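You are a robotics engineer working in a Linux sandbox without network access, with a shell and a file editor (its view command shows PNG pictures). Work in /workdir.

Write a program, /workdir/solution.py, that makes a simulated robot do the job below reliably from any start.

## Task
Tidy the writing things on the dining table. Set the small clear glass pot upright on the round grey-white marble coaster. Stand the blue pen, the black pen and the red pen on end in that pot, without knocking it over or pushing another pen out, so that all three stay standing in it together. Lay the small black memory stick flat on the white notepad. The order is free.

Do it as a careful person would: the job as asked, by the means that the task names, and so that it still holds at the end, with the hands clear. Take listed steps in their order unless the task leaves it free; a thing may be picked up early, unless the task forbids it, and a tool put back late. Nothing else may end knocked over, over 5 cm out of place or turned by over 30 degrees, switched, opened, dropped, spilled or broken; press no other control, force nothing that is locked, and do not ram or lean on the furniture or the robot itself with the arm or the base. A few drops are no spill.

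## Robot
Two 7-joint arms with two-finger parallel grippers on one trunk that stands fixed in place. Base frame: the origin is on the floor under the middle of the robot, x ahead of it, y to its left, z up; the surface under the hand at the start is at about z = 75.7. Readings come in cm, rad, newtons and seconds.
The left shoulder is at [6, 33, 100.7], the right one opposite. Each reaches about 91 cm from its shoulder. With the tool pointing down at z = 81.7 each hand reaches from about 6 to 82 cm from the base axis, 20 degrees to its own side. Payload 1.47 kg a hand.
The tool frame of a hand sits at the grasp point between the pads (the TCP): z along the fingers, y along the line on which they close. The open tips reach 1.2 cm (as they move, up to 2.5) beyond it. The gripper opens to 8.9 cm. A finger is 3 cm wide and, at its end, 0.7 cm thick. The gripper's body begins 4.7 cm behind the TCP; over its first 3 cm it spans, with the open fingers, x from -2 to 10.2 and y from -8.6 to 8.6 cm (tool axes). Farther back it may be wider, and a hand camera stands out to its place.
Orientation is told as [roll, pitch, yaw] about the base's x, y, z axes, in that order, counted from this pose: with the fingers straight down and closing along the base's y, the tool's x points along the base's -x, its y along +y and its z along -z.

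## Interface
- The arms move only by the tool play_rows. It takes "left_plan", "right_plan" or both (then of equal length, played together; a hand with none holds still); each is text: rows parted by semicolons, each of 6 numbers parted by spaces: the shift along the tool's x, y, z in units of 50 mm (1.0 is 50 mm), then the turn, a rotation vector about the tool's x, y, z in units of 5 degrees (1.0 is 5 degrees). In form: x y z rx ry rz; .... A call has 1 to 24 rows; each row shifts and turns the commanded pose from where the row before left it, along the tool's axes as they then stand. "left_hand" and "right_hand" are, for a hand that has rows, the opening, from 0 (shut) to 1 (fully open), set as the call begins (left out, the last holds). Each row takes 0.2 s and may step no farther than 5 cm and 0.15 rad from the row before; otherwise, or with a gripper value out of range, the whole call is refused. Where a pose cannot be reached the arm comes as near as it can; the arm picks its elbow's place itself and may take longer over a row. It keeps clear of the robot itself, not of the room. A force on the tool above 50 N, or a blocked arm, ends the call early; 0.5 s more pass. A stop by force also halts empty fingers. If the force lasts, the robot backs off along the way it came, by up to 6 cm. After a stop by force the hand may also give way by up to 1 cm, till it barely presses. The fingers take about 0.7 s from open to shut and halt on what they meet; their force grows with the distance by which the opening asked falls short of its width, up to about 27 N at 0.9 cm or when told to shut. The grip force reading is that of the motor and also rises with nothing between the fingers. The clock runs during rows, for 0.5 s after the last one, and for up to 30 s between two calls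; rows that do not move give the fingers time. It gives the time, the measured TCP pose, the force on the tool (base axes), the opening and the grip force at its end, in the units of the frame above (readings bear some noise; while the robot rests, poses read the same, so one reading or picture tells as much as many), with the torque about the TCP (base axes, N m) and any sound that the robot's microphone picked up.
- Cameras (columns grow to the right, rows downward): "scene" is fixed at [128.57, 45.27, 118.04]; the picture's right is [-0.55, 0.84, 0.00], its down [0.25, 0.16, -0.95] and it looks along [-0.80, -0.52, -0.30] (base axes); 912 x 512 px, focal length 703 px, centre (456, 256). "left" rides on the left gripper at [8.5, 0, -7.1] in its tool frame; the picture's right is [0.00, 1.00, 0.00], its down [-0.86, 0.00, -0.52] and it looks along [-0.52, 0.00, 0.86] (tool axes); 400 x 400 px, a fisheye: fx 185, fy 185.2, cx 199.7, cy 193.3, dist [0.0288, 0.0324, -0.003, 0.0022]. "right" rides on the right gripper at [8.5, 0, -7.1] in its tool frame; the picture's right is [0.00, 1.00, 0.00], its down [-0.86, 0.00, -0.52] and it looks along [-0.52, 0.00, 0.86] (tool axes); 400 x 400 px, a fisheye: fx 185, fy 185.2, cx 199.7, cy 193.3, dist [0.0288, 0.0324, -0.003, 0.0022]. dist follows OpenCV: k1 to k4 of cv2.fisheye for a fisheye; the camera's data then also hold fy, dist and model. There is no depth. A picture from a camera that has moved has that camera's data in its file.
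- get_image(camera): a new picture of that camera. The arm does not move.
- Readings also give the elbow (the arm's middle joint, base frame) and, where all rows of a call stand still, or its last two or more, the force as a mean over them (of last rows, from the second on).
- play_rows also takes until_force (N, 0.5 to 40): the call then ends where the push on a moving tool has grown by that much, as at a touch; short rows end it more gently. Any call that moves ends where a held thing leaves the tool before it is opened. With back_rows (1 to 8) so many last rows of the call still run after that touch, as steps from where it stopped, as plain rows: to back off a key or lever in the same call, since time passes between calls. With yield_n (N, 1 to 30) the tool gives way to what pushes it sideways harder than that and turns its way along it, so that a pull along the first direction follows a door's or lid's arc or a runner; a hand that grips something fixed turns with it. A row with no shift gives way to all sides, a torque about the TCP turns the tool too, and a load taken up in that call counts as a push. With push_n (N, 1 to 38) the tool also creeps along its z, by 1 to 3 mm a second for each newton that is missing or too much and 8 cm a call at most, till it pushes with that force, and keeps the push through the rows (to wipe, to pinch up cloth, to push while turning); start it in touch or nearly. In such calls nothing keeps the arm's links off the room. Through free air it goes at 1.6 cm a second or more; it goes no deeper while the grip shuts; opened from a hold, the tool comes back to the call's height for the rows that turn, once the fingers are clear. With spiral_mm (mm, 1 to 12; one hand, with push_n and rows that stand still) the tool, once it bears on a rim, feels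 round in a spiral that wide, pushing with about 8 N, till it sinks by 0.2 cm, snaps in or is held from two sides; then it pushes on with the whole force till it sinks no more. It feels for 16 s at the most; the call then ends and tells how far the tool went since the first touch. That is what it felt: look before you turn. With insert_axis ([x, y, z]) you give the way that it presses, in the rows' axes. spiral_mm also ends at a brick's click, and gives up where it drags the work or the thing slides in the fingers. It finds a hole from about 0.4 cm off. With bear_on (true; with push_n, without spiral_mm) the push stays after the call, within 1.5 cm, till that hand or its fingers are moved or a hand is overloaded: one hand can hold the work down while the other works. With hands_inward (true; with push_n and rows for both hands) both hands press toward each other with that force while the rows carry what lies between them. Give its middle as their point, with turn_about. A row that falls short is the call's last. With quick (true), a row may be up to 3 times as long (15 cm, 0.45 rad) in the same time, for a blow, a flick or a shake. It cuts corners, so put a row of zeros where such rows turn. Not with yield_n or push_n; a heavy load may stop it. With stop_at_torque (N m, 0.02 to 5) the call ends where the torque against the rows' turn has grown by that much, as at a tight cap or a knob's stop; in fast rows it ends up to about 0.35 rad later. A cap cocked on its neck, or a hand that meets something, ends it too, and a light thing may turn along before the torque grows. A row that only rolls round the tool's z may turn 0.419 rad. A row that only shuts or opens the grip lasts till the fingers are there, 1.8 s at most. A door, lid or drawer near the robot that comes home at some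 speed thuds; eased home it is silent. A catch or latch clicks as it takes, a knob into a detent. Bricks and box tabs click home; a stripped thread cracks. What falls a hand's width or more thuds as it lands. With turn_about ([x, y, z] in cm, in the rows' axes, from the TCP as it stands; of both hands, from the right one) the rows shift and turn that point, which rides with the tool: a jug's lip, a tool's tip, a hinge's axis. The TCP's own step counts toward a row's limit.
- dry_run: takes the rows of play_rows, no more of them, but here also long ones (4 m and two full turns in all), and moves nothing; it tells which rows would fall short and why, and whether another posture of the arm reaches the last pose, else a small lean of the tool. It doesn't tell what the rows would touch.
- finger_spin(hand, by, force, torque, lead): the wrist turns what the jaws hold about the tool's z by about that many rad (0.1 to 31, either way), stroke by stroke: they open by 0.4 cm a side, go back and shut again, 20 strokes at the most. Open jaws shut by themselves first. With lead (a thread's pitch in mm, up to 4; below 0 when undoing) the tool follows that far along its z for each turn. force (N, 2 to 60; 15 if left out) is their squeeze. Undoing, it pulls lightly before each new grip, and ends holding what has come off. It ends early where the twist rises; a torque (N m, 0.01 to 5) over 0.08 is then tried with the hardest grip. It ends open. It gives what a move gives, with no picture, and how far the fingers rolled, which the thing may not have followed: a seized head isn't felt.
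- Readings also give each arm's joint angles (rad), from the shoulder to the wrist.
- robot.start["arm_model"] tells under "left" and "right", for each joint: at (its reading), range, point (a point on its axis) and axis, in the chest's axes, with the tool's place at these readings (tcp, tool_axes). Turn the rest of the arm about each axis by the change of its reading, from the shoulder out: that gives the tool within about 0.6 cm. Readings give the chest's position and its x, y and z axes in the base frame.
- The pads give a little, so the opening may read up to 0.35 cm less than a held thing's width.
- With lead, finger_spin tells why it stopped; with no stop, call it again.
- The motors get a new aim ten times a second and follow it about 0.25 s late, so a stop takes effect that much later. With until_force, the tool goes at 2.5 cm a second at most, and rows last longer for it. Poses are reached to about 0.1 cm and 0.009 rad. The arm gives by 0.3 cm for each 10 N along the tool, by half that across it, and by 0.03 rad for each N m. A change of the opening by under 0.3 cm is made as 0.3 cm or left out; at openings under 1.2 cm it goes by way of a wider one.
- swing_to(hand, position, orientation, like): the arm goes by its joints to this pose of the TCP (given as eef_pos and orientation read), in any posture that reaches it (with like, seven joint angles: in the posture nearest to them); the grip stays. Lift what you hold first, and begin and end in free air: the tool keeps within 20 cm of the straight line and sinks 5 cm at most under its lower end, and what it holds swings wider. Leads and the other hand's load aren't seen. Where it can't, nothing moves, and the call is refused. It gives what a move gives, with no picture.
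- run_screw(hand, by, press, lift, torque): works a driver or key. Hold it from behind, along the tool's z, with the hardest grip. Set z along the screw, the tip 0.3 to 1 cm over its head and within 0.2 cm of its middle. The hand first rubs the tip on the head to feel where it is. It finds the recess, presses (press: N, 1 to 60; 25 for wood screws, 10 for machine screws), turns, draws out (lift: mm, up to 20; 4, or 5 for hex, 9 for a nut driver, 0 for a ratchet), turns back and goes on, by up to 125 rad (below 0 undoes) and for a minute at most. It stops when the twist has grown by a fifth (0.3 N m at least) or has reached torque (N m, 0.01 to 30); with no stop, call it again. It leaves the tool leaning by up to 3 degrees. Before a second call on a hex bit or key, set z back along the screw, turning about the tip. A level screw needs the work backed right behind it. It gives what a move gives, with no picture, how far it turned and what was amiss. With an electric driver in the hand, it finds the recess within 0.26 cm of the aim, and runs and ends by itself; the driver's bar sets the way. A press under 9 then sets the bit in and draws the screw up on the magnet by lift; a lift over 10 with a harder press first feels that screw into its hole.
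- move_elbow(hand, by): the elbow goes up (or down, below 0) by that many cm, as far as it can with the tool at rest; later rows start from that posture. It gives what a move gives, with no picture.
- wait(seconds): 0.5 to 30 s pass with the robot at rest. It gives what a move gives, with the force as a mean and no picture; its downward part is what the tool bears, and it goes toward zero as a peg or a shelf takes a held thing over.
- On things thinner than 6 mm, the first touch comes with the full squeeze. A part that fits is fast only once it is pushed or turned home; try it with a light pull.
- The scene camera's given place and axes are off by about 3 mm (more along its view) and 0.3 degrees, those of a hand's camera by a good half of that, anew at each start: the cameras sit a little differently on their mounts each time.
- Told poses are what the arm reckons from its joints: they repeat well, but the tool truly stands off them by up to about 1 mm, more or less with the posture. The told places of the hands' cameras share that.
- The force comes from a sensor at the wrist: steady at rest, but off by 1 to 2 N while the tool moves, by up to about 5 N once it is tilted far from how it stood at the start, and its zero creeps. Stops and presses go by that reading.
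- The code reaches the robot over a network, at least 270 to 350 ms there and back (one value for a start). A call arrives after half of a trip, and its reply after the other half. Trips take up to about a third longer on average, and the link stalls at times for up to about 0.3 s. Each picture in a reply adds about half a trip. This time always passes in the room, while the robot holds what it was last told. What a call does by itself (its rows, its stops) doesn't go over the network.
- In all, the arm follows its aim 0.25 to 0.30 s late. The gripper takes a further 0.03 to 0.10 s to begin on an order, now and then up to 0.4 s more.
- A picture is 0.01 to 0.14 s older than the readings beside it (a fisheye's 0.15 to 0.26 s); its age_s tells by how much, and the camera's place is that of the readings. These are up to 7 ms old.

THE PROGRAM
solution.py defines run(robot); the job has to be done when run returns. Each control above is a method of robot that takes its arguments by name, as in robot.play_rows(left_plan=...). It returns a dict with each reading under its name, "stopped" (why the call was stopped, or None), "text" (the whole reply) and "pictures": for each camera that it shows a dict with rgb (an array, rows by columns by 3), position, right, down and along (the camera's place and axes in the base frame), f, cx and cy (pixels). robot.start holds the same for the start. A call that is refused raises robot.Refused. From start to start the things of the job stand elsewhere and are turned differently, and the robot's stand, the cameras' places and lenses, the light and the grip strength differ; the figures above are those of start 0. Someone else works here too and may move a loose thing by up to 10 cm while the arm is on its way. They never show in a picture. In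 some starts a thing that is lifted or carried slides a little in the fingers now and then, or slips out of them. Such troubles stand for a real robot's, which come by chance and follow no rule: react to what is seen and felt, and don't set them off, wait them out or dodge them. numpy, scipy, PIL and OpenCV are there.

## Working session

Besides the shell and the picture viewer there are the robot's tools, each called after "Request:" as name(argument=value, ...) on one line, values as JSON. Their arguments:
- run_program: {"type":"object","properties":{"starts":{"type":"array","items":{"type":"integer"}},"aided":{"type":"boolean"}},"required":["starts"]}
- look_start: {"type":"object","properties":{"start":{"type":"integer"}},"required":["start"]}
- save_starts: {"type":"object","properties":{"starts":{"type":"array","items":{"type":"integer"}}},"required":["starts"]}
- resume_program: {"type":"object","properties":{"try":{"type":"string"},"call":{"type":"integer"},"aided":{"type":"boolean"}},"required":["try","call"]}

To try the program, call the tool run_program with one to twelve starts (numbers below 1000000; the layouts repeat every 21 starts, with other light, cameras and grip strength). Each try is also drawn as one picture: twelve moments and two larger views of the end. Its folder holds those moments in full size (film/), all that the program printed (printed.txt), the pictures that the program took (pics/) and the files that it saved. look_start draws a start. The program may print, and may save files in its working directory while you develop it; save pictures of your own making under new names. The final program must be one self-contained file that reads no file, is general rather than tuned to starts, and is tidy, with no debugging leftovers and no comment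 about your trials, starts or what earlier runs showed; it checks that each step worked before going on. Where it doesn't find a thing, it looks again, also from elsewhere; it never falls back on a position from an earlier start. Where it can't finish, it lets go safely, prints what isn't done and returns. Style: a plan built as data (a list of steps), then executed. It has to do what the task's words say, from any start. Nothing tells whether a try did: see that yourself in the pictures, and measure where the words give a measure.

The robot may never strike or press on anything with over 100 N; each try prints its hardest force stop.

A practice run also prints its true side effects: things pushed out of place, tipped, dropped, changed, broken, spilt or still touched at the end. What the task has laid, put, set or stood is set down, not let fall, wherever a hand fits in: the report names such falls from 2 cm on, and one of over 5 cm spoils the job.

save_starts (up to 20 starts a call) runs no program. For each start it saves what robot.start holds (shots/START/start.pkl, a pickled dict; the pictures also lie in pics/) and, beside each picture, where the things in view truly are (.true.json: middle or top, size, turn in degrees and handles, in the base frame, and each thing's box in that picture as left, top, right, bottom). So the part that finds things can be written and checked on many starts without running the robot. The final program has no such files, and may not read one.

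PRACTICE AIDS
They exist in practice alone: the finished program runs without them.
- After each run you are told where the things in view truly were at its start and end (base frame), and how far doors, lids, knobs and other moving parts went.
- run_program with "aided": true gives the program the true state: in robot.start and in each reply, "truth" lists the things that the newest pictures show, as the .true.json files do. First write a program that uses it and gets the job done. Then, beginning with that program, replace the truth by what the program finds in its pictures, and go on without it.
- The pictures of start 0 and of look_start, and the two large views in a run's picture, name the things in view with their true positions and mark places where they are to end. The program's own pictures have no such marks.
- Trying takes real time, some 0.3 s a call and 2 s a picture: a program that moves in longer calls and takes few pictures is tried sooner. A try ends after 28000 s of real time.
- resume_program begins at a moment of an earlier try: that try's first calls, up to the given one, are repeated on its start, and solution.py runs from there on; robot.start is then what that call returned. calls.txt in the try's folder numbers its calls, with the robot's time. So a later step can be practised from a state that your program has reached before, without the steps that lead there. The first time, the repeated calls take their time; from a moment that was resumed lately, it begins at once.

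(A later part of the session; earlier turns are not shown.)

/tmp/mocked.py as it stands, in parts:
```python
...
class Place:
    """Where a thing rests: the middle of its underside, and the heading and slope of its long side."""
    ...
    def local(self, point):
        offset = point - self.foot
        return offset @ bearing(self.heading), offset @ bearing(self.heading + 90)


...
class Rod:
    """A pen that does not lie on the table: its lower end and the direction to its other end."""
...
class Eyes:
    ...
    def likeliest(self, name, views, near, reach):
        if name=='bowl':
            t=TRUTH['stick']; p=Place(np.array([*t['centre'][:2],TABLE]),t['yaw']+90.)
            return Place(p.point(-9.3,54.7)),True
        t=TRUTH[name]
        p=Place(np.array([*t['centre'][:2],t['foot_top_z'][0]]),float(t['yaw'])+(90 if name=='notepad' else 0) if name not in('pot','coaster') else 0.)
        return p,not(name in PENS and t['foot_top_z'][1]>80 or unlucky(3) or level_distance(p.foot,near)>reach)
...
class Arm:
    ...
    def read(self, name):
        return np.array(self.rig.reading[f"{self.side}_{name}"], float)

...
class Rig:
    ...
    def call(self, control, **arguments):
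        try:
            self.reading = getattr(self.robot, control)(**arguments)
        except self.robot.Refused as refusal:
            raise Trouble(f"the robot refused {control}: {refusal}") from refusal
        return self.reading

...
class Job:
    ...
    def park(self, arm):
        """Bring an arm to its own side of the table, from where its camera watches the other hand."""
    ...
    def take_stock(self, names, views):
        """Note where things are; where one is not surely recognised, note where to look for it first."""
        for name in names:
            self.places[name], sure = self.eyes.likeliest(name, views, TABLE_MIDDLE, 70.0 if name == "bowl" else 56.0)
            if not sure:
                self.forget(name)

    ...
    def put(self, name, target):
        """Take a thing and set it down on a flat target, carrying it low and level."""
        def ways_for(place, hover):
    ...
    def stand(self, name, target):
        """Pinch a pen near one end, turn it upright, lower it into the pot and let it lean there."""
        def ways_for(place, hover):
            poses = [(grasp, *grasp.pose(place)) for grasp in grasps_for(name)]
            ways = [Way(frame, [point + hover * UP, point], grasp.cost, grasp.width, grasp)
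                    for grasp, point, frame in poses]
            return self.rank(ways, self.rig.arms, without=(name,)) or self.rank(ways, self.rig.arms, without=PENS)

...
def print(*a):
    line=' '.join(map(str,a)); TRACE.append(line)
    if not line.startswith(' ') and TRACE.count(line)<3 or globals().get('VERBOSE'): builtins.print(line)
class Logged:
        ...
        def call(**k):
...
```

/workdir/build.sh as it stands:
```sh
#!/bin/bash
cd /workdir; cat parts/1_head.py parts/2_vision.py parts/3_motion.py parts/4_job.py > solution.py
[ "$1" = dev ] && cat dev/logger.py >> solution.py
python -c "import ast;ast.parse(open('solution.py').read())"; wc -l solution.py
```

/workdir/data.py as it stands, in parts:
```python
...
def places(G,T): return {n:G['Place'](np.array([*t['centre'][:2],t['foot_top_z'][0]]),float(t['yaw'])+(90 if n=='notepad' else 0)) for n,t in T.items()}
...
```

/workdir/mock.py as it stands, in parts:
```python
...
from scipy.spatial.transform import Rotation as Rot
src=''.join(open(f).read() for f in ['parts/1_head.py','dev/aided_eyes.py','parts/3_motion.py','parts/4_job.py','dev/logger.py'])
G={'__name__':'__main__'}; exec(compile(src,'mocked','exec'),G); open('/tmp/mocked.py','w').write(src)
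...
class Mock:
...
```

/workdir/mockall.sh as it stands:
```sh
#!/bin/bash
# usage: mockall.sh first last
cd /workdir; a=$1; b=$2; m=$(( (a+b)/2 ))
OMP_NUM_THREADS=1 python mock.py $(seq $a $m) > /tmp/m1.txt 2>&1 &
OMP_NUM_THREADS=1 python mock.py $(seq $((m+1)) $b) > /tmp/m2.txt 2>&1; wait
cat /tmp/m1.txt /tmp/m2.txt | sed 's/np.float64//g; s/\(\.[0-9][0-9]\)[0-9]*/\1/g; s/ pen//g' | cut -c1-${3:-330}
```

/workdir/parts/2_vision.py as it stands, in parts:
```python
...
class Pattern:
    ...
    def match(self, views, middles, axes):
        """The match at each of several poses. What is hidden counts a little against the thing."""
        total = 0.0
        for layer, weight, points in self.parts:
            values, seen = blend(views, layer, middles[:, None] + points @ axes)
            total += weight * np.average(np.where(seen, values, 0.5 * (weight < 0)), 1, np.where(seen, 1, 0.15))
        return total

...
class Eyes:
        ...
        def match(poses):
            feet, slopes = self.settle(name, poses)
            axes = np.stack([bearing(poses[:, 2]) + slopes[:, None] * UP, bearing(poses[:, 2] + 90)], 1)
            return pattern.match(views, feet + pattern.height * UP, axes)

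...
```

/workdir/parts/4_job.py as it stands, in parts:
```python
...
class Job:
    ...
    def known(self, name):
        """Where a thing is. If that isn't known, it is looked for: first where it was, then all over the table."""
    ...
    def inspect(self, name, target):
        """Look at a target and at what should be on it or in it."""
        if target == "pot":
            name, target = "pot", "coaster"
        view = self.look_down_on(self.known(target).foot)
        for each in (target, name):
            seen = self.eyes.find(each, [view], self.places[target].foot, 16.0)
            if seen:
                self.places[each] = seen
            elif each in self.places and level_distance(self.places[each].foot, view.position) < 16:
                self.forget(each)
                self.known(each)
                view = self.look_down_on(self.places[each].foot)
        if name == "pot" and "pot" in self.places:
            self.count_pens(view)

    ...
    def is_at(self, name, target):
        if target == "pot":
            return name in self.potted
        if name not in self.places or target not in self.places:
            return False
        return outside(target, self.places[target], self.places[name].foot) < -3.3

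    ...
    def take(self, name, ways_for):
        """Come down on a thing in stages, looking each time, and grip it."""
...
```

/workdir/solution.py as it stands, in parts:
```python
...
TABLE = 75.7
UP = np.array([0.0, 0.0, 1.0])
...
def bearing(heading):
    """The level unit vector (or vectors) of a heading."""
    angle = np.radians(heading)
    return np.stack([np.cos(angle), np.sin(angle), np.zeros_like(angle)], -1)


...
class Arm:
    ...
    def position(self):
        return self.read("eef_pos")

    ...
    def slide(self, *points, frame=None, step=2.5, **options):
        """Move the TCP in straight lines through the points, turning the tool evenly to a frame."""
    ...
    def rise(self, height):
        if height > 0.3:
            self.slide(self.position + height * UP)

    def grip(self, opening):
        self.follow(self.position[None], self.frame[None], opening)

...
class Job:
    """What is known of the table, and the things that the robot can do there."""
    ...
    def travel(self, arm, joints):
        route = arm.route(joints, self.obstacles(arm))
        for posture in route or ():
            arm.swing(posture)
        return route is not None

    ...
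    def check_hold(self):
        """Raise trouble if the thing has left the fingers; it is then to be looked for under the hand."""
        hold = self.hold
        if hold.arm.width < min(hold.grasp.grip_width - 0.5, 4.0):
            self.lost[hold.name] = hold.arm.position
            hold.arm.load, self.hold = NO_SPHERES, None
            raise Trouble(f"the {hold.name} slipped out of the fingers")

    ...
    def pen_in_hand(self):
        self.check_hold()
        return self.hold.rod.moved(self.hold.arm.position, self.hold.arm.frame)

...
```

```bash
cd /workdir && i=28; FUZZ=0.05 OMP_NUM_THREADS=1 python mock.py $i -v > /tmp/v$i.txt 2>&1; grep -n "^the\|^could\|find_potted\|let_go" /tmp/v28.txt | cut -c1-140 | head -40;  grep -m1 -B22 "could not get hold of the pot" /tmp/v28.txt | cut -c1-160
```

```text
63:  #40 t66.8 l grip<let_go<put:stick [70.49, -9.23, 79.38] w4.2 F[0, 0, 0]
66:the left arm was stopped on its way
110:  #71 t108.3 l grip<let_go<put:pot [56.9, 9.6, 81.6] w8.9 F[0, 0, 0]
119:the left arm was stopped on its way
134:the right arm was stopped on its way
184:  #120 t187.9 r grip<let_go<stand:black [56.6, 9.6, 88.0] w2.4 F[0, 0, 0]
191:      ~ find_potted black pen ([54.75, 9.6, 77.4], [0.5, 0.0, 0.87], True) [] 
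221:  #141 t228.3 r grip<let_go<stand:red [55.78, 11.34, 88.06] w2.4 F[0, 0, 0]
228:      ~ find_potted black pen ([54.75, 9.6, 77.4], [0.5, 0.0, 0.87], True) [] 
229:      ~ find_potted red pen ([55.44, 11.18, 77.4], [0.48, -0.13, 0.87], True) [] 
262:  #164 t273.0 r grip<let_go<stand:blue [55.63, 8.1, 88.06] w2.4 F[0, 0, 0]
269:the right arm was stopped on its way
338:could not get hold of the pot
343:      ~ find_potted blue pen None [] 
347:      ~ find_potted blue pen None [] 
350:      ~ find_potted blue pen None [] 
351:      ~ find_potted black pen None [] 
354:      ~ find_potted black pen None [] 
358:      ~ find_potted black pen None [] 
359:      ~ find_potted red pen ([55.44, 11.18, 77.4], [0.48, -0.13, 0.87], True) [] 
398:the black pen is nowhere to be seen
405:      ~ find_potted blue pen None [] 
406:      ~ find_potted black pen None [] 
407:      ~ find_potted red pen None [] 
410:      ~ find_potted red pen ([55.44, 11.18, 77.4], [0.48, -0.13, 0.87], True) [] 
450:the black pen is nowhere to be seen
457:      ~ find_potted blue pen None [] 
458:      ~ find_potted black pen None [] 
459:      ~ find_potted red pen ([55.44, 11.18, 77.4], [0.48, -0.13, 0.87], True) [] 
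499:the black pen is nowhere to be seen
506:      ~ find_potted blue pen None [] 
507:      ~ find_potted black pen None [] 
508:      ~ find_potted red pen ([55.44, 11.18, 77.4], [0.48, -0.13, 0.87], True) [] 
537:the left arm was stopped on its way
539:the left arm was stopped on its way
578:the blue pen is nowhere to be seen
585:      ~ find_potted blue pen None [] 
586:      ~ find_potted black pen None [] 
587:      ~ find_potted red pen ([55.44, 11.18, 77.4], [0.48, -0.13, 0.87], True) [] 
595:the left arm was stopped on its way
  #201 t334.3 r slide<feel<close_on<take:pot<put:pot [56.9, 9.6, 81.6] w8.9 F[0, 0, 0]
  #202 t336.2 r grip<close_on<take:pot<put:pot [56.9, 9.6, 81.6] w12.0 F[0, 0, 0]
        * ('pen', 0) [np.float64(58.06), np.float64(8.45), np.float64(82.61)] 179.99750958651575 2.6541152648097923e-14 [np.float64(82.06), np.float64(83.16)]  
  #203 t338.1 r grip<close_on<take:pot<put:pot [56.9, 9.6, 81.6] w12.0 F[0, 0, 0]
  #204 t339.1 r slide<rise<take:pot<put:pot [56.9, 9.6, 81.6] w12.0 F[0, 0, 0] STOP stop
  #205 t340.7 r swing<travel<begin<park<begin [58.28, 11.21, 91.6] w12.0 F[0, 0, 0] dq 0.00 q [0.86, 0.87, -0.0, 0.96, -0.5, 1.37, 2.06]
        * ('pen', 0) [np.float64(59.34), np.float64(9.95), np.float64(92.58)] 179.67812921536742 5.578732063588869 [np.float64(91.45), np.float64(93.71)]  in to
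  #206 t343.6 r swing<travel<begin<park<begin [57.52, -34.45, 103.69] w12.0 F[0, 0, 0] dq 0.00 q [-0.28, -0.03, -0.03, 2.05, 0.88, 1.11, 1.38]
        * ('pen', 0) [np.float64(57.2), np.float64(-35.86), np.float64(102.43)] 141.50037862632644 28.88147315414657 [np.float64(99.05), np.float64(105.81)]  in
  #207 t347.4 l swing<travel<begin<take:pot<put:pot [56.9, 9.6, 92.6] w8.9 F[0, 0, 0] dq 0.00 q [0.37, 0.13, -0.01, 2.15, 0.67, 0.54, -1.21]
  #208 pic74 left look<take:pot<put:pot
      ~ likeliest pot ([56.9, 9.6, 76.9], 0.0, 0.0) [] 
  #209 t351.1 l slide<feel<take:pot<put:pot [56.9, 9.6, 88.6] w8.9 F[0, 0, 0]
  #210 pic75 left look<take:pot<put:pot
      ~ likeliest pot ([56.9, 9.6, 76.9], 0.0, 0.0) [] UNSURE
  #211 t352.9 l slide<rise<take:pot<put:pot [56.9, 9.6, 92.6] w8.9 F[0, 0, 0]
  #212 t354.8 l swing<travel<begin<look_down_on<known:pot [53.48, 15.52, 92.99] w8.9 F[0, 0, 0] dq 0.00 q [0.32, 0.06, -0.01, 2.13, 0.2, 0.81, -0.87]
  #213 pic76 left look<look_down_on<known:pot<take:pot<put:pot
      ~ likeliest pot ([56.9, 9.6, 76.9], 0.0, 0.0) [] 
  #214 t357.2 l swing<travel<begin<take:pot<put:pot [56.9, 9.6, 92.6] w8.9 F[0, 0, 0] dq 0.00 q [0.37, 0.13, -0.01, 2.15, 0.67, 0.54, -1.21]
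  #215 pic77 left look<take:pot<put:pot
      ~ likeliest pot ([56.9, 9.6, 76.9], 0.0, 0.0) [] UNSURE
could not get hold of the pot
```

```bash
cd /workdir && python - <<'EOF'
p='parts/4_job.py'; s=open(p).read()
s=s.replace('''        self.known(target)
        way = self.take(name, ways_for)
''','''        self.known(target)
        self.known(name)
        if self.is_at(name, target):
            return
        way = self.take(name, ways_for)
''')
open(p,'w').write(s)
EOF
python - <<'EOF'
import glob,re
for f in sorted(glob.glob('/workdir/runs/0*/trace.txt')):
    L=open(f).read().split('\n'); t0=None
    for i,l in enumerate(L):
        m=re.match(r'  #\d+ t(\S+) (.) (\S+) (\[.*?\]) w(\S+)',l)
        if not m: continue
        if m[3].startswith('grip<close_on'): t0=float(m[1]); p0=m[4]; held=float(m[5])>0.5
        elif t0 and held and float(m[5])<0.3 or 'held thing left' in l:
            held=False; print(f[14:-10],round(float(m[1])-t0,1),m[3][-34:],p0,m[4],[x.strip()[2:60] for x in L[i+1:i+3] if x.strip().startswith('*')])
EOF
```

```text
010_start19 6.8 swing<travel<begin<stand:red [21.02, 5.22, 78.4] [34.72, 7.74, 90.77] []
010_start29 1.5 slide<rise<stand:blue [50.13, -35.49, 78.46] [50.17, -35.45, 87.0] []
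010_start29 5.5 swing<travel<begin<stand:red [33.69, -21.43, 78.4] [44.02, -15.25, 88.55] ["('pen', 2) [36.4, -19.1, 76.2] -167.0 90 [75.7, 76.8]"]
010_start30 9.0 swing<travel<begin<stand:black [33.84, 27.06, 78.35] [46.36, 17.77, 92.95] ["('pen', 1) [50.5, 18.0, 76.2] 81.0 0 [75.7, 76.8]"]
011_start43 4.9 swing<travel<begin<stand:red [31.01, -21.06, 78.45] [37.82, -13.09, 90.57] ["('pen', 2) [40.3, -15.7, 76.2] -18.0 90 [75.7, 76.8]"]
012_start46 2.0 slide<rise<stand:red [46.75, -2.07, 78.45] [46.7, -2.08, 87.49] ["('pen', 2) [44.4, -5.5, 76.2] 177.0 90 [75.7, 76.8]"]
012_start46 7.4 swing<travel<begin<stand:black [39.3, 24.15, 78.42] [54.53, 15.55, 92.38] ["('pen', 1) [57.5, 13.2, 76.2] -27.0 0 [75.7, 76.8]"]
012_start50 2.4 slide<rise<recover [50.37, -35.34, 78.43] [50.32, -35.36, 87.61] ["('pen', 0) [53.7, -35.0, 76.2] -174.0 0 [75.7, 76.8]"]
013_start48 4.5 swing<travel<begin<stand:red [32.59, -13.81, 78.44] [35.5, -12.62, 88.11] ["('pen', 2) [36.8, -8.3, 76.2] 41.0 90 [75.7, 76.8]"]
013_start48 1.8 slide<rise<stand:red [33.31, -11.22, 78.47] [33.3, -11.24, 87.46] []
013_start50 4.9 slide<carry<put:stick [75.86, -1.17, 78.59] [74.2, -25.21, 81.63] ["('memory stick', 0) [74.5, -20.7, 77.0] -99.0 0 [76.5, 77."]
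013_start55 1.7 slide<rise<stand:red [29.24, 5.84, 78.44] [29.18, 5.74, 87.44] ["('pen', 2) [33.3, 7.6, 76.2] 16.0 90 [75.7, 76.8]"]
013_start59 1.5 slide<rise<stand:blue [52.21, -11.1, 78.44] [52.21, -11.08, 85.79] ["('pen', 0) [49.0, -7.8, 76.2] 132.0 0 [75.7, 76.8]"]
014_start63 6.6 slide<carry<put:stick [81.24, 0.54, 78.46] [70.97, -32.42, 81.41] ["('memory stick', 0) [71.4, -31.2, 77.0] -95.0 0 [76.5, 77."]
014_start63 1.4 slide<rise<stand:red [48.0, -15.22, 78.42] [47.9, -15.22, 86.34] []
```

```bash
cd /workdir && cat > nearpot.py <<'EOF'
"""Can a pen that fell near the pot be gripped?"""
import mock, numpy as np, sys, io, contextlib
G=mock.G; Place,Rod,B=G['Place'],G['Rod'],G['bearing']; rng=np.random.default_rng(int(sys.argv[1])); bad=0; N=int(sys.argv[2])
for k in range(N):
    m=mock.Mock(k%21); G['note_truth'](m.start); job=G['Job'](m)
    with contextlib.redirect_stdout(io.StringIO()):
        job.take_stock(('bowl','notepad','coaster'),None) if 0 else [job.places.__setitem__(n,job.eyes.likeliest(n,None,np.zeros(3),999)[0]) for n in ('bowl','notepad','coaster')]
        for a in job.rig.arms: job.park(a)
    c=job.places['coaster'].foot; job.places['pot']=Place(c+[0,0,1.2]); n=rng.integers(3)
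    for name,y in list(zip(('blue pen','black pen'),(0.5,-0.7)))[:n]: job.potted[name]=Rod(np.array([-2.2,y,.5]),np.array([.52,0,.854]))
    while True:
        p=Place(c+rng.uniform(3,11)*B(rng.uniform(0,360)),rng.uniform(0,360)); d=G['outside']('red pen',p,c)-2.9
        if 0<d<4: break
    p.foot[2]+=1.2 if np.linalg.norm(p.foot-c)<5.8 else 0.8 if d<2.9 else 0
    job.places['red pen']=p
    def take(name,ways_for): raise StopIteration(ways_for(p,9.0))
    job.take=take
    try: job.stand('red pen','pot')
    except StopIteration as e: W=e.args[0]
    if not W: bad+=1; print(k%21,'pens',n,'gap %.1f'%d,'offset',(p.foot-c).round(1),'heading',round(p.heading),'pot in pen axes',np.round(p.local(c),1))
print(bad,'of',N)
EOF
(OMP_NUM_THREADS=1 python nearpot.py 1 60 > /tmp/a.txt 2>&1 &  OMP_NUM_THREADS=1 python nearpot.py 2 60 > /tmp/b.txt 2>&1; wait); cat /tmp/a.txt /tmp/b.txt
```

```text
3 pens 0 gap 1.6 offset [9.  1.5 0.8] heading 161 pot in pen axes [8.  4.4]
13 pens 1 gap 0.9 offset [8.9 3.6 0.8] heading 33 pot in pen axes [-9.4  1.9]
15 pens 2 gap 1.8 offset [5.5 3.1 0.8] heading 334 pot in pen axes [-3.6 -5.3]
5 pens 0 gap 1.9 offset [4.6 4.5 0.8] heading 348 pot in pen axes [-3.6 -5.3]
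4 of 60
4 pens 2 gap 2.4 offset [7.3 4.5 0.8] heading 169 pot in pen axes [6.4 5.8]
11 pens 1 gap 2.3 offset [2.1 5.4 0.8] heading 171 pot in pen axes [1.2 5.7]
17 pens 2 gap 0.6 offset [ 2.4 -4.9  1.2] heading 165 pot in pen axes [ 3.6 -4.1]
3 of 60
```

```bash
cd /workdir && cat > dev/drop.py <<'EOF'

# ---- development only: let the second pen fall near the pot, to practise the recovery
_begin=Job.begin; _DROPPED=[]
def _b(self,ways,purpose,make_room=True):
    if purpose.startswith('bring') and len(self.potted)>len(_DROPPED):
        _DROPPED.append(1); arm=self.hold.arm; rng=np.random.default_rng(int(abs(arm.position[0])*1000)); pot=self.places['pot'].foot
        q=arm.joints+rng.uniform(0.55,0.8)*(ways[0].joints-arm.joints); self.travel(arm,q)
        pen=self.pen_in_hand(); mid=pen.end+6*pen.axis; d=(mid-pot)*(1,1,0); want=pot+d/np.linalg.norm(d)*rng.uniform(4,8)
        arm.rise(TABLE+14-pen.end[2]); arm.slide(arm.position+(want-mid)*(1,1,0)); arm.grip(2.5); arm.grip(0.); print('DROP',np.round(want-pot,1)); self.check_hold()
    return _begin(self,ways,purpose,make_room)
Job.begin=_b
EOF
./build.sh dev; cat dev/drop.py >> solution.py
```

```text
1464 solution.py
```

Request:
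run_program(starts=[71,72,73,74,75,76,77,78], aided=true)

```text
start 71: the program ran to its end; ended at 364 s after 166 calls; force stops 0; side effects: none; picture: runs/015_start71/film.png
truly, at the start (base frame, cm): yoghurt pot middle [55.3, 31.7, 79.1], turned 140.0 degrees; marble coaster middle [60.9, -2.4, 76.3], turned 150.0 degrees; pen middle [53.4, -35.1, 76.2], turned -174.0 degrees; pen middle [41.5, 9.7, 76.2], turned 67.0 degrees; pen middle [29.3, -22.1, 76.2], turned -171.0 degrees; memory stick middle [75.8, -0.8, 76.2], turned -96.0 degrees; notepad middle [73.9, -30.4, 76.1], turned 35.0 degrees
truly, at the end (base frame, cm): yoghurt pot middle [60.5, -2.9, 80.3], turned 136.0 degrees; marble coaster middle [60.9, -2.4, 76.3], turned 150.0 degrees; pen middle [61.5, -2.0, 82.7], turned 172.0 degrees; pen middle [61.4, -3.1, 82.5], turned 171.0 degrees; pen middle [61.3, -4.2, 83.1], turned -7.0 degrees; memory stick middle [73.9, -30.3, 77.0], turned -96.0 degrees; notepad middle [73.9, -30.4, 76.1], turned 35.0 degrees; fruit bowl middle [72.4, 54.6, 94.0], turned -61.0 degrees; comb middle [84.5, 22.6, 76.0], turned -24.0 degrees; lip balm middle [89.3, -24.7, 77.2], turned -96.0 degrees
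DROP [-0.6 -5.9  0. ]
the blue pen slipped out of the fingers
DROP [-5.2 -3.6  0. ]
the red pen slipped out of the fingers
All done.
cpu 77.932762405

start 72: the program ran to its end; ended at 355 s after 162 calls; force stops 0; side effects: none; picture: runs/015_start72/film.png
truly, at the start (base frame, cm): yoghurt pot middle [53.3, 27.0, 79.1], turned 23.0 degrees; marble coaster middle [51.6, 6.1, 76.3], turned 51.0 degrees; pen middle [48.7, -35.1, 76.2], turned -96.0 degrees; pen middle [37.9, 25.2, 76.2], turned -29.0 degrees; pen middle [31.4, -0.5, 76.2], turned -107.0 degrees; memory stick middle [73.6, -3.9, 76.2], turned -91.0 degrees; notepad middle [66.6, -34.9, 76.1], turned 51.0 degrees
truly, at the end (base frame, cm): yoghurt pot middle [51.3, 6.1, 80.3], turned 23.0 degrees; marble coaster middle [51.6, 6.1, 76.3], turned 51.0 degrees; pen middle [52.1, 4.8, 82.8], turned 179.0 degrees; pen middle [52.1, 7.3, 82.9], turned 174.0 degrees; pen middle [52.3, 6.0, 82.5], turned 176.0 degrees; memory stick middle [66.4, -34.9, 77.0], turned -92.0 degrees; notepad middle [66.6, -34.9, 76.1], turned 51.0 degrees; fruit bowl middle [65.0, 50.9, 94.0], turned -56.0 degrees
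DROP [-0.4  5.3  0. ]
the black pen slipped out of the fingers
DROP [ 4.5 -5.8  0. ]
the blue pen slipped out of the fingers
All done.
cpu 78.122741676

start 73: the program ran to its end; ended at 358 s after 166 calls; force stops 0; side effects: none; picture: runs/015_start73/film.png
truly, at the start (base frame, cm): yoghurt pot middle [55.6, 33.7, 79.1], turned 174.0 degrees; marble coaster middle [59.2, 13.6, 76.3], turned 13.0 degrees; pen middle [46.5, -9.4, 76.2], turned 5.0 degrees; pen middle [41.2, 13.2, 76.2], turned 155.0 degrees; pen middle [31.7, 2.1, 76.2], turned -84.0 degrees; memory stick middle [71.9, 15.0, 76.2], turned -84.0 degrees; notepad middle [67.0, -13.3, 76.1], turned 102.0 degrees; comb middle [75.5, 39.8, 76.0], turned -12.0 degrees; fruit bowl middle [56.9, 68.4, 94.0], turned -49.0 degrees
truly, at the end (base frame, cm): yoghurt pot middle [59.2, 13.5, 80.3], turned 175.0 degrees; marble coaster middle [59.2, 13.6, 76.3], turned 13.0 degrees; pen middle [60.7, 12.9, 83.2], turned 33.0 degrees; pen middle [60.1, 13.9, 82.5], turned -152.0 degrees; pen middle [59.5, 14.8, 82.7], turned -152.0 degrees; memory stick middle [66.9, -13.2, 77.0], turned -84.0 degrees; notepad middle [67.0, -13.3, 76.1], turned 102.0 degrees; comb middle [75.5, 39.8, 76.0], turned -12.0 degrees; fruit bowl middle [56.9, 68.4, 94.0], turned -49.0 degrees
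DROP [ 1.6 -5.7  0. ]
the blue pen slipped out of the fingers
DROP [-5.7  1.2  0. ]
the red pen slipped out of the fingers
All done.
cpu 79.383354189

start 74: the program ran to its end; ended at 348 s after 166 calls; force stops 0; side effects: none; picture: runs/015_start74/film.png
truly, at the start (base frame, cm): yoghurt pot middle [53.3, 33.1, 79.1], turned 121.0 degrees; marble coaster middle [60.7, 6.6, 76.3], turned -88.0 degrees; pen middle [45.2, -30.2, 76.2], turned 177.0 degrees; pen middle [45.2, 22.5, 76.2], turned 99.0 degrees; pen middle [30.6, 19.8, 76.2], turned -115.0 degrees; memory stick middle [73.4, 5.1, 76.2], turned -94.0 degrees; notepad middle [66.2, -23.1, 76.1], turned -117.0 degrees
truly, at the end (base frame, cm): yoghurt pot middle [60.4, 6.6, 80.3], turned 122.0 degrees; marble coaster middle [60.7, 6.6, 76.3], turned -88.0 degrees; pen middle [60.9, 8.2, 83.3], turned 2.0 degrees; pen middle [61.3, 6.9, 82.6], turned -173.0 degrees; pen middle [61.4, 5.6, 82.8], turned -168.0 degrees; memory stick middle [66.2, -23.1, 77.0], turned -93.0 degrees; notepad middle [66.2, -23.1, 76.1], turned -117.0 degrees; fruit bowl middle [67.3, 60.2, 94.0], turned -59.0 degrees; comb middle [80.9, 28.9, 76.0], turned -22.0 degrees; lip balm middle [88.0, -18.2, 77.2], turned -94.0 degrees
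DROP [-4.5  6.4  0. ]
the red pen slipped out of the fingers
DROP [-2.7 -6.6  0. ]
the blue pen slipped out of the fingers
All done.
cpu 79.967975833

start 75: the program ran to its end; ended at 348 s after 163 calls; force stops 0; side effects: none; picture: runs/015_start75/film.png
truly, at the start (base frame, cm): yoghurt pot middle [58.4, 20.3, 79.1], turned -160.0 degrees; marble coaster middle [45.9, 11.9, 76.3], turned 2.0 degrees; pen middle [44.6, -6.3, 76.2], turned 55.0 degrees; pen middle [34.2, 21.6, 76.2], turned 97.0 degrees; pen middle [32.9, 7.8, 76.2], turned 90.0 degrees; memory stick middle [74.4, 10.2, 76.2], turned -95.0 degrees; notepad middle [61.3, -18.1, 76.1], turned -65.0 degrees
truly, at the end (base frame, cm): yoghurt pot middle [45.9, 11.8, 80.3], turned -160.0 degrees; marble coaster middle [45.9, 11.9, 76.3], turned 2.0 degrees; pen middle [47.0, 10.8, 82.9], turned -161.0 degrees; pen middle [46.6, 13.0, 82.7], turned -167.0 degrees; pen middle [47.0, 11.8, 82.5], turned -166.0 degrees; memory stick middle [61.2, -18.1, 77.0], turned -95.0 degrees; notepad middle [61.3, -18.1, 76.1], turned -65.0 degrees
DROP [-6.9  1.3  0. ]
the black pen slipped out of the fingers
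DROP [ 2.3 -7.6  0. ]
the blue pen slipped out of the fingers
All done.
cpu 81.308599089

start 76: the program ran to its end; ended at 372 s after 161 calls; force stops 0; side effects: none; picture: runs/015_start76/film.png
truly, at the start (base frame, cm): yoghurt pot middle [54.8, 24.3, 79.1], turned -149.0 degrees; marble coaster middle [59.6, -0.9, 76.3], turned 82.0 degrees; pen middle [52.6, -23.6, 76.2], turned 88.0 degrees; pen middle [43.4, 18.1, 76.2], turned 168.0 degrees; pen middle [33.2, 7.8, 76.2], turned 26.0 degrees; memory stick middle [73.3, 0.2, 76.2], turned -95.0 degrees; notepad middle [69.4, -30.9, 76.1], turned -108.0 degrees
truly, at the end (base frame, cm): yoghurt pot middle [59.5, -0.8, 80.3], turned -149.0 degrees; marble coaster middle [59.6, -0.9, 76.3], turned 82.0 degrees; pen middle [60.3, -1.5, 82.5], turned 164.0 degrees; pen middle [73.0, -2.8, 76.2], turned 173.0 degrees; pen middle [60.7, -0.2, 82.6], turned 164.0 degrees; memory stick middle [69.6, -30.9, 77.0], turned -95.0 degrees; notepad middle [69.4, -30.9, 76.1], turned -108.0 degrees; fruit bowl middle [68.5, 55.4, 94.0], turned -60.0 degrees; lip balm middle [87.2, -23.5, 77.2], turned -95.0 degrees
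DROP [-0.9  5.7  0. ]
the black pen slipped out of the fingers
could not get hold of the black pen
could not get hold of the black pen
Not done: the black pen is not in the pot.
cpu 111.33344611

start 77: the program ran to its end; ended at 361 s after 167 calls; force stops 0; side effects: none; picture: runs/015_start77/film.png
truly, at the start (base frame, cm): yoghurt pot middle [60.4, 25.5, 79.1], turned -126.0 degrees; marble coaster middle [46.3, 15.8, 76.3], turned -174.0 degrees; pen middle [64.3, -26.6, 76.2], turned 37.0 degrees; pen middle [42.3, 33.5, 76.2], turned 21.0 degrees; pen middle [33.3, 7.3, 76.2], turned 45.0 degrees; memory stick middle [74.3, 7.3, 76.2], turned -92.0 degrees; notepad middle [72.7, -13.5, 76.1], turned -92.0 degrees
truly, at the end (base frame, cm): yoghurt pot middle [46.3, 15.7, 80.3], turned -126.0 degrees; marble coaster middle [46.3, 15.8, 76.3], turned -174.0 degrees; pen middle [47.3, 14.5, 82.9], turned -165.0 degrees; pen middle [47.0, 16.8, 82.7], turned -171.0 degrees; pen middle [47.4, 15.6, 82.5], turned -170.0 degrees; memory stick middle [72.7, -13.3, 77.0], turned -91.0 degrees; notepad middle [72.7, -13.5, 76.1], turned -92.0 degrees; fruit bowl middle [66.5, 62.3, 94.0], turned -57.0 degrees; comb middle [81.1, 31.4, 76.0], turned -20.0 degrees
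DROP [-1.2  5.   0. ]
the black pen slipped out of the fingers
DROP [ 4.  -3.8  0. ]
the blue pen slipped out of the fingers
All done.
cpu 82.891568505

start 78: the program ran to its end; ended at 350 s after 160 calls; force stops 0; side effects: none; picture: runs/015_start78/film.png
truly, at the start (base frame, cm): yoghurt pot middle [37.6, 32.8, 79.1], turned -107.0 degrees; marble coaster middle [61.2, 5.0, 76.3], turned 169.0 degrees; pen middle [52.2, -29.4, 76.2], turned 112.0 degrees; pen middle [39.8, 24.5, 76.2], turned -159.0 degrees; pen middle [29.3, 14.1, 76.2], turned -86.0 degrees; memory stick middle [73.5, 7.3, 76.2], turned -92.0 degrees; notepad middle [74.3, -16.9, 76.1], turned 86.0 degrees
truly, at the end (base frame, cm): yoghurt pot middle [61.1, 4.8, 80.3], turned -107.0 degrees; marble coaster middle [61.2, 5.0, 76.3], turned 169.0 degrees; pen middle [62.1, 3.6, 83.2], turned 5.0 degrees; pen middle [62.0, 4.8, 82.5], turned 180.0 degrees; pen middle [61.9, 6.0, 82.8], turned 180.0 degrees; memory stick middle [74.4, -17.1, 77.0], turned -94.0 degrees; notepad middle [74.3, -16.9, 76.1], turned 86.0 degrees; comb middle [80.2, 31.3, 76.0], turned -20.0 degrees; fruit bowl middle [65.6, 62.2, 94.0], turned -57.0 degrees
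DROP [-1.   5.1  0. ]
the red pen slipped out of the fingers
DROP [ 0.4 -4.3  0. ]
the blue pen slipped out of the fingers
All done.
cpu 77.740919419
```

```bash
cd /workdir && ./build.sh dev && timeout 575 ./mockall.sh 100 163 300 | grep -v "\['All done.'\]"; cat /tmp/m1.txt /tmp/m2.txt | wc -l
```

```text
1464 solution.py
64
```

```bash
cd /workdir && python - <<'EOF'
import glob,re,numpy as np
n=0
for f in sorted(glob.glob('/workdir/runs/0*/trace.txt')):
    if '/015' in f and 0: continue
    L=open(f).read().split('\n'); T={}; n+=1; call=None; w={'l':9,'r':9}; pw=dict(w)
    for i,l in enumerate(L):
        m=re.match(r'  #\d+ t(\S+) (.) (\S+) (\[.*?\]) w(\S+)',l)
        if m: call=m
        m=re.match(r"\s+\* \('(.*)', (\d)\) (\[.*?\]) (\S+) (\S+) (\[.*?\])",l)
        if m and call and eval(m[6])[0]<76.0 and not re.search('carry|let_go|<stand:\w+$(?<!x)' if 0 else 'carry|let_go|^swing<travel<begin<(_b|stand)|^slide<rise<stand|_b|close_on|recover',call[3]):
            print(f[14:-10],call[1],call[3][-40:],call[4],m[1],m[2],m[3])
print(n)
EOF
```

```text
010_start16 67.8 slide<feel<take:pot<put:pot [58.07, 25.25, 87.49] yoghurt pot 0 [63.1, 29.2, 79.1]
010_start20 66.5 slide<feel<take:pot<put:pot [56.95, 30.7, 87.43] yoghurt pot 0 [56.2, 23.9, 79.1]
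010_start22 57.2 slide<feel<take:pot<put:pot [50.43, 32.9, 87.4] yoghurt pot 0 [54.9, 28.5, 79.1]
010_start22 57.2 slide<feel<take:pot<put:pot [50.43, 32.9, 87.4] yoghurt pot 0 [56.6, 26.9, 79.1]
010_start23 27.7 slide<feel<take:stick<put:stick [69.91, 9.0, 80.75] memory stick 0 [76.0, 15.8, 76.2]
010_start29 28.8 slide<feel<take:stick<put:stick [75.77, -1.09, 83.32] memory stick 0 [70.0, 1.5, 76.2]
010_start29 28.8 slide<feel<take:stick<put:stick [75.77, -1.09, 83.32] memory stick 0 [69.7, 1.6, 76.2]
012_start46 91.1 slide<feel<take:pot<put:pot [70.46, 29.44, 87.45] yoghurt pot 0 [64.4, 32.7, 79.1]
012_start49 46.4 slide<feel<take:stick<put:stick [72.03, 11.91, 82.99] memory stick 0 [71.6, 10.0, 76.2]
012_start49 46.4 slide<feel<take:stick<put:stick [72.03, 11.91, 82.99] memory stick 0 [71.0, 5.8, 76.2]
012_start49 48.7 slide<rise<take:stick<put:stick [71.99, 11.87, 86.88] memory stick 0 [70.8, 4.8, 76.2]
012_start50 208.8 slide<feel<take:blue<stand:blue [50.62, -35.2, 80.64] pen 0 [50.2, -26.9, 76.2]
013_start44 53.5 slide<feel<take:stick<put:stick [69.86, 8.97, 83.4] memory stick 0 [68.6, 12.3, 76.2]
013_start44 53.5 slide<feel<take:stick<put:stick [69.86, 8.97, 83.4] memory stick 0 [67.6, 14.8, 76.2]
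013_start47 54.7 slide<feel<take:stick<put:stick [75.1, 3.23, 80.76] memory stick 0 [71.1, -1.2, 76.2]
013_start48 131.8 slide<feel<take:red<stand:red [39.1, -11.95, 83.43] pen 2 [33.7, -9.2, 76.3]
013_start48 131.8 slide<feel<take:red<stand:red [39.1, -11.95, 83.43] pen 2 [33.4, -9.3, 76.2]
013_start58 179.7 slide<feel<take:red<stand:red [41.28, -17.88, 80.64] pen 2 [38.9, -23.5, 76.2]
013_start60 186.5 slide<feel<take:blue<stand:blue [66.31, -39.98, 80.63] pen 0 [67.6, -40.0, 76.2]
014_start44 85.6 slide<feel<take:pot<put:pot [33.36, 27.09, 87.4] yoghurt pot 0 [39.1, 27.2, 79.1]
014_start55 64.6 slide<feel<take:stick<put:stick [73.31, 0.03, 80.77] memory stick 0 [68.9, 3.8, 76.2]
014_start62 102.3 slide<feel<take:pot<put:pot [56.86, 30.56, 87.36] yoghurt pot 0 [58.9, 35.4, 79.1]
014_start64 58.4 slide<feel<take:stick<put:stick [68.97, 6.38, 80.63] memory stick 0 [76.6, 1.1, 76.2]
015_start73 59.3 slide<feel<take:stick<put:stick [71.96, 15.24, 80.77] memory stick 0 [75.1, 10.4, 76.2]
015_start74 50.3 slide<feel<take:stick<put:stick [73.3, 4.65, 83.54] memory stick 0 [71.0, 0.0, 76.2]
015_start74 50.3 slide<feel<take:stick<put:stick [73.3, 4.65, 83.54] memory stick 0 [69.9, -2.3, 76.2]
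015_start74 52.4 slide<rise<take:stick<put:stick [73.35, 4.55, 87.45] memory stick 0 [69.5, -3.3, 76.2]
015_start77 61.4 slide<feel<take:stick<put:stick [74.39, 6.5, 83.48] memory stick 0 [79.5, 4.0, 76.2]
015_start77 61.4 slide<feel<take:stick<put:stick [74.39, 6.5, 83.48] memory stick 0 [79.8, 3.8, 76.2]
60<stdin>:10: SyntaxWarning: invalid escape sequence '\w'
```

```bash
cd /workdir && cat > farstick.py <<'EOF'
import mock, numpy as np, sys, io, contextlib
G=mock.G; Place,Rod,B=G['Place'],G['Rod'],G['bearing']
for k in map(int,sys.argv[1:]):
    m=mock.Mock(k); G['note_truth'](m.start); job=G['Job'](m)
    with contextlib.redirect_stdout(io.StringIO()):
        [job.places.__setitem__(n,job.eyes.likeliest(n,None,np.zeros(3),999)[0]) for n in G['PATTERNS']]
        for a in job.rig.arms: job.park(a)
    s=job.places['stick']; out=[]
    for r in (5,7.5,10):
      for a in (-90,-60,-30,0,30,60,90):
        p=job.places['stick']=Place(s.foot+r*B(float(a)),s.heading)
        def take(name,ways_for): raise StopIteration(ways_for(p,9.0))
        job.take=take
        try: job.put('stick','notepad')
        except StopIteration as e: W=e.args[0]
        out.append(f"({p.foot[0]:.0f},{p.foot[1]:.0f}):"+(f'{W[0].arm.side[0]}{W[0].detail.tilt}/{W[0].cost:.0f}' if W else 'NONE'))
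    print(k,*out)
EOF
(OMP_NUM_THREADS=1 python farstick.py 0 5 > /tmp/a.txt 2>&1 &  OMP_NUM_THREADS=1 python farstick.py 4 17 > /tmp/b.txt 2>&1; wait); cat /tmp/a.txt /tmp/b.txt
```

```text
0 (81,-4):r25/3 (84,-4):r35/4 (86,-2):r55/5 (86,0):r55/5 (86,3):l45/22 (84,5):r55/5 (81,6):r55/5 (81,-7):r25/2 (85,-6):r35/4 (88,-3):r55/5 (89,0):NONE (88,4):l55/22 (85,7):l35/22 (81,8):r55/5 (81,-10):r25/2 (86,-8):r35/4 (90,-4):NONE (91,0):NONE (90,5):NONE (86,9):l35/22 (81,10):l25/21
5 (75,-1):r25/2 (78,-1):r45/2 (80,1):l45/3 (80,4):l45/3 (80,6):l25/3 (78,8):r35/3 (75,9):r45/2 (75,-4):r25/2 (79,-3):r25/2 (82,-0):l45/3 (83,4):l45/3 (82,7):l45/3 (79,10):l25/3 (75,11):r55/3 (75,-6):r25/2 (80,-5):r25/2 (84,-1):l45/2 (85,4):l45/3 (84,9):l45/3 (80,12):l25/3 (75,14):l35/3
4 (78,-4):r45/2 (81,-3):r35/3 (83,-1):r35/3 (84,2):r55/4 (83,4):r55/4 (81,6):r55/4 (78,6):r35/3 (78,-6):r45/2 (82,-5):r35/3 (85,-2):r55/4 (86,2):l45/23 (85,5):l35/22 (82,8):l25/21 (78,9):r55/4 (78,-8):r15/2 (84,-7):r35/3 (87,-3):r55/4 (88,2):NONE (87,6):l45/23 (84,10):l25/21 (78,12):r55/4
17 (78,-4):r15/2 (80,-3):r25/3 (82,-1):l55/4 (83,1):l55/4 (82,4):l55/4 (80,5):l55/4 (78,6):r45/4 (78,-6):r15/2 (82,-5):r25/3 (84,-3):l55/4 (86,1):l55/4 (84,5):l55/4 (82,8):l55/4 (78,9):r45/4 (78,-9):r15/2 (83,-8):r25/3 (87,-4):r45/6 (88,1):NONE (87,6):l55/4 (83,10):l55/4 (78,11):l45/2
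```

```bash
cd /workdir && cat > dev/rare.py <<'EOF'

# ---- development only: first put the stick far away and the pot off centre, to practise the rare paths
_spots=Job.spots_for; _is_at=Job.is_at; _let=Job.let_go; _GONE=[]
def _s(self,name,target):
    if name in _GONE: return _spots(self,name,target)
    if name=='stick': return [(np.array([x,y,TABLE]),(88-x)*3+abs(y-4)) for x in (87,86,85,84) for y in (2,6)]
    return [(self.places[target].foot+1.2*UP+3.0*bearing(float(int(self.places['notepad'].heading/10)*100)),0)]
def _i(self,name,target):
    if name=='pot' and _GONE.count('pot')==1 and len(self.potted)<2+int(self.places['notepad'].heading/10)%2: return True
    return _is_at(self,name,target)
def _g(self,opening): _GONE.append(self.hold.name); _let(self,opening)
Job.spots_for=_s; Job.is_at=_i; Job.let_go=_g
EOF
./build.sh dev; cat dev/rare.py >> solution.py
```

```text
1464 solution.py
```

Request:
run_program(starts=[79,80,81,82,83,84], aided=true)

```text
start 79: the program ran to its end; ended at 600 s after 288 calls; force stops 0; side effects: none; picture: runs/016_start79/film.png
truly, at the start (base frame, cm): yoghurt pot middle [58.1, 25.3, 79.1], turned 55.0 degrees; marble coaster middle [60.7, -5.6, 76.3], turned -16.0 degrees; pen middle [51.8, -21.7, 76.2], turned 69.0 degrees; pen middle [39.7, 10.8, 76.2], turned -44.0 degrees; pen middle [38.1, -14.7, 76.2], turned 136.0 degrees; memory stick middle [74.1, -3.5, 76.2], turned -92.0 degrees; notepad middle [72.0, -33.4, 76.1], turned 57.0 degrees
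truly, at the end (base frame, cm): yoghurt pot middle [60.4, -5.9, 80.3], turned 54.0 degrees; marble coaster middle [60.7, -5.6, 76.3], turned -16.0 degrees; pen middle [61.5, -6.0, 82.5], turned 177.0 degrees; pen middle [61.2, -7.1, 82.9], turned 180.0 degrees; pen middle [61.5, -4.7, 82.8], turned 172.0 degrees; memory stick middle [40.1, 12.1, 76.2], turned -92.0 degrees; notepad middle [72.0, -33.4, 76.1], turned 57.0 degrees; lip balm middle [89.2, -26.4, 77.2], turned -92.0 degrees; comb middle [81.0, 20.5, 76.0], turned -20.0 degrees
no clear way to set the stick down
no clear way to set the stick down
could not get hold of the stick
could not get hold of the stick
no clear way to park the left arm
no clear way to park the left arm
Not done: the stick is not on the notepad.
cpu 82.79782165

start 80: the program ran to its end; ended at 384 s after 188 calls; force stops 0; side effects: none; picture: runs/016_start80/film.png
truly, at the start (base frame, cm): yoghurt pot middle [65.0, 29.0, 79.1], turned 58.0 degrees; marble coaster middle [62.0, 3.0, 76.3], turned 100.0 degrees; pen middle [48.7, -8.2, 76.2], turned 140.0 degrees; pen middle [45.2, 26.0, 76.2], turned 164.0 degrees; pen middle [39.4, 5.3, 76.2], turned 171.0 degrees; memory stick middle [78.0, 1.1, 76.2], turned -90.0 degrees; notepad middle [61.1, -29.9, 76.1], turned -62.0 degrees
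truly, at the end (base frame, cm): yoghurt pot middle [62.1, 3.2, 80.3], turned 57.0 degrees; marble coaster middle [62.0, 3.0, 76.3], turned 100.0 degrees; pen middle [63.1, 3.0, 82.5], turned 176.0 degrees; pen middle [63.0, 1.7, 83.2], turned 0.0 degrees; pen middle [63.1, 4.1, 82.8], turned 173.0 degrees; memory stick middle [64.3, -25.5, 77.0], turned -88.0 degrees; notepad middle [61.1, -29.9, 76.1], turned -62.0 degrees; fruit bowl middle [68.1, 55.6, 94.0], turned -55.0 degrees
All done.
cpu 61.394162853

start 81: the program ran to its end; ended at 381 s after 194 calls; force stops 0; side effects: none; picture: runs/016_start81/film.png
truly, at the start (base frame, cm): yoghurt pot middle [63.6, 26.5, 79.1], turned -8.0 degrees; marble coaster middle [42.5, -15.9, 76.3], turned -109.0 degrees; pen middle [62.5, -37.4, 76.2], turned 148.0 degrees; pen middle [44.2, 21.8, 76.2], turned -46.0 degrees; pen middle [37.4, -1.7, 76.2], turned -42.0 degrees; memory stick middle [74.4, -5.1, 76.2], turned -93.0 degrees; notepad middle [72.2, -25.9, 76.1], turned -93.0 degrees
truly, at the end (base frame, cm): yoghurt pot middle [42.5, -15.8, 80.3], turned 2.0 degrees; marble coaster middle [42.5, -15.9, 76.3], turned -109.0 degrees; pen middle [43.8, -15.4, 82.7], turned 147.0 degrees; pen middle [42.3, -17.5, 83.0], turned 149.0 degrees; pen middle [43.2, -16.6, 82.5], turned 143.0 degrees; memory stick middle [67.6, -23.0, 77.0], turned -93.0 degrees; notepad middle [72.2, -25.9, 76.1], turned -93.0 degrees; fruit bowl middle [68.1, 50.0, 94.0], turned -58.0 degrees
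All done.
cpu 60.631467848

start 82: the program ran to its end; ended at 416 s after 206 calls; force stops 0; side effects: none; picture: runs/016_start82/film.png
truly, at the start (base frame, cm): yoghurt pot middle [53.2, 29.1, 79.1], turned -143.0 degrees; marble coaster middle [57.1, 6.8, 76.3], turned 93.0 degrees; pen middle [40.1, -14.8, 76.2], turned -139.0 degrees; pen middle [32.8, 14.9, 76.2], turned 169.0 degrees; pen middle [25.4, 4.4, 76.2], turned -10.0 degrees; memory stick middle [69.0, 4.3, 76.2], turned -89.0 degrees; notepad middle [68.5, -29.1, 76.1], turned 16.0 degrees
truly, at the end (base frame, cm): yoghurt pot middle [57.2, 6.9, 80.3], turned -147.0 degrees; marble coaster middle [57.1, 6.8, 76.3], turned 93.0 degrees; pen middle [58.2, 7.8, 82.7], turned 172.0 degrees; pen middle [58.2, 6.6, 82.5], turned 172.0 degrees; pen middle [57.8, 5.6, 82.9], turned 176.0 degrees; memory stick middle [64.9, -24.9, 77.0], turned -89.0 degrees; notepad middle [68.5, -29.1, 76.1], turned 16.0 degrees; fruit bowl middle [58.2, 58.7, 94.0], turned -54.0 degrees; comb middle [74.4, 28.7, 76.0], turned -17.0 degrees; lip balm middle [85.6, -17.6, 77.2], turned -89.0 degrees
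the left arm was stopped on its way
the blue pen slipped out of the fingers
All done.
cpu 74.222804046

start 83: the program ran to its end; ended at 351 s after 171 calls; force stops 0; side effects: none; picture: runs/016_start83/film.png
truly, at the start (base frame, cm): yoghurt pot middle [56.9, 30.7, 79.1], turned 9.0 degrees; marble coaster middle [50.1, 2.9, 76.3], turned -163.0 degrees; pen middle [39.0, -8.7, 76.2], turned 168.0 degrees; pen middle [37.4, 27.0, 76.2], turned 115.0 degrees; pen middle [31.2, 11.4, 76.2], turned 29.0 degrees; memory stick middle [69.4, 2.9, 76.2], turned -90.0 degrees; notepad middle [62.0, -26.8, 76.1], turned 31.0 degrees; fruit bowl middle [59.5, 57.5, 94.0], turned -55.0 degrees; comb middle [75.3, 27.2, 76.0], turned -18.0 degrees
truly, at the end (base frame, cm): yoghurt pot middle [50.3, 3.0, 80.3], turned 8.0 degrees; marble coaster middle [50.1, 2.9, 76.3], turned -163.0 degrees; pen middle [51.2, 3.4, 82.5], turned -168.0 degrees; pen middle [50.7, 4.5, 82.9], turned -170.0 degrees; pen middle [51.5, 2.3, 82.7], turned -167.0 degrees; memory stick middle [61.6, -21.6, 77.0], turned -91.0 degrees; notepad middle [62.0, -26.8, 76.1], turned 31.0 degrees; fruit bowl middle [59.5, 57.5, 94.0], turned -55.0 degrees; comb middle [75.3, 27.2, 76.0], turned -18.0 degrees
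All done.
cpu 60.779011284

start 84: the program ran to its end; ended at 897 s after 422 calls; force stops 0; side effects: none; picture: runs/016_start84/film.png
truly, at the start (base frame, cm): yoghurt pot middle [45.4, 27.7, 79.1], turned 9.0 degrees; marble coaster middle [67.8, 2.5, 76.3], turned 70.0 degrees; pen middle [52.9, -36.1, 76.2], turned -63.0 degrees; pen middle [46.9, 3.8, 76.2], turned 30.0 degrees; pen middle [47.3, -10.7, 76.2], turned 98.0 degrees; memory stick middle [81.2, 0.5, 76.2], turned -93.0 degrees; notepad middle [70.8, -32.3, 76.1], turned 180.0 degrees
truly, at the end (base frame, cm): yoghurt pot middle [67.9, 2.6, 80.3], turned 9.0 degrees; marble coaster middle [67.8, 2.5, 76.3], turned 70.0 degrees; pen middle [68.7, 1.3, 82.9], turned -174.0 degrees; pen middle [68.9, 2.4, 82.5], turned -180.0 degrees; pen middle [68.8, 3.7, 82.7], turned -179.0 degrees; memory stick middle [93.6, 2.2, 76.2], turned -93.0 degrees; notepad middle [70.8, -32.3, 76.1], turned 180.0 degrees; fruit bowl middle [74.7, 55.6, 94.0], turned -58.0 degrees
the stick is nowhere to be seen
the stick is nowhere to be seen
Not done: the stick is not on the notepad.
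cpu 168.170513298
```

```bash
cd /workdir && grep -v "pic\|~ likeliest \(coaster\|pot\|.* pen\)" runs/016_start79/trace.txt | awk '/let_go<put:stick/{f=1} f' | cut -c1-190 | sed 's/ F\[[^]]*\]//' | head -75
```

```text
(no output)
```

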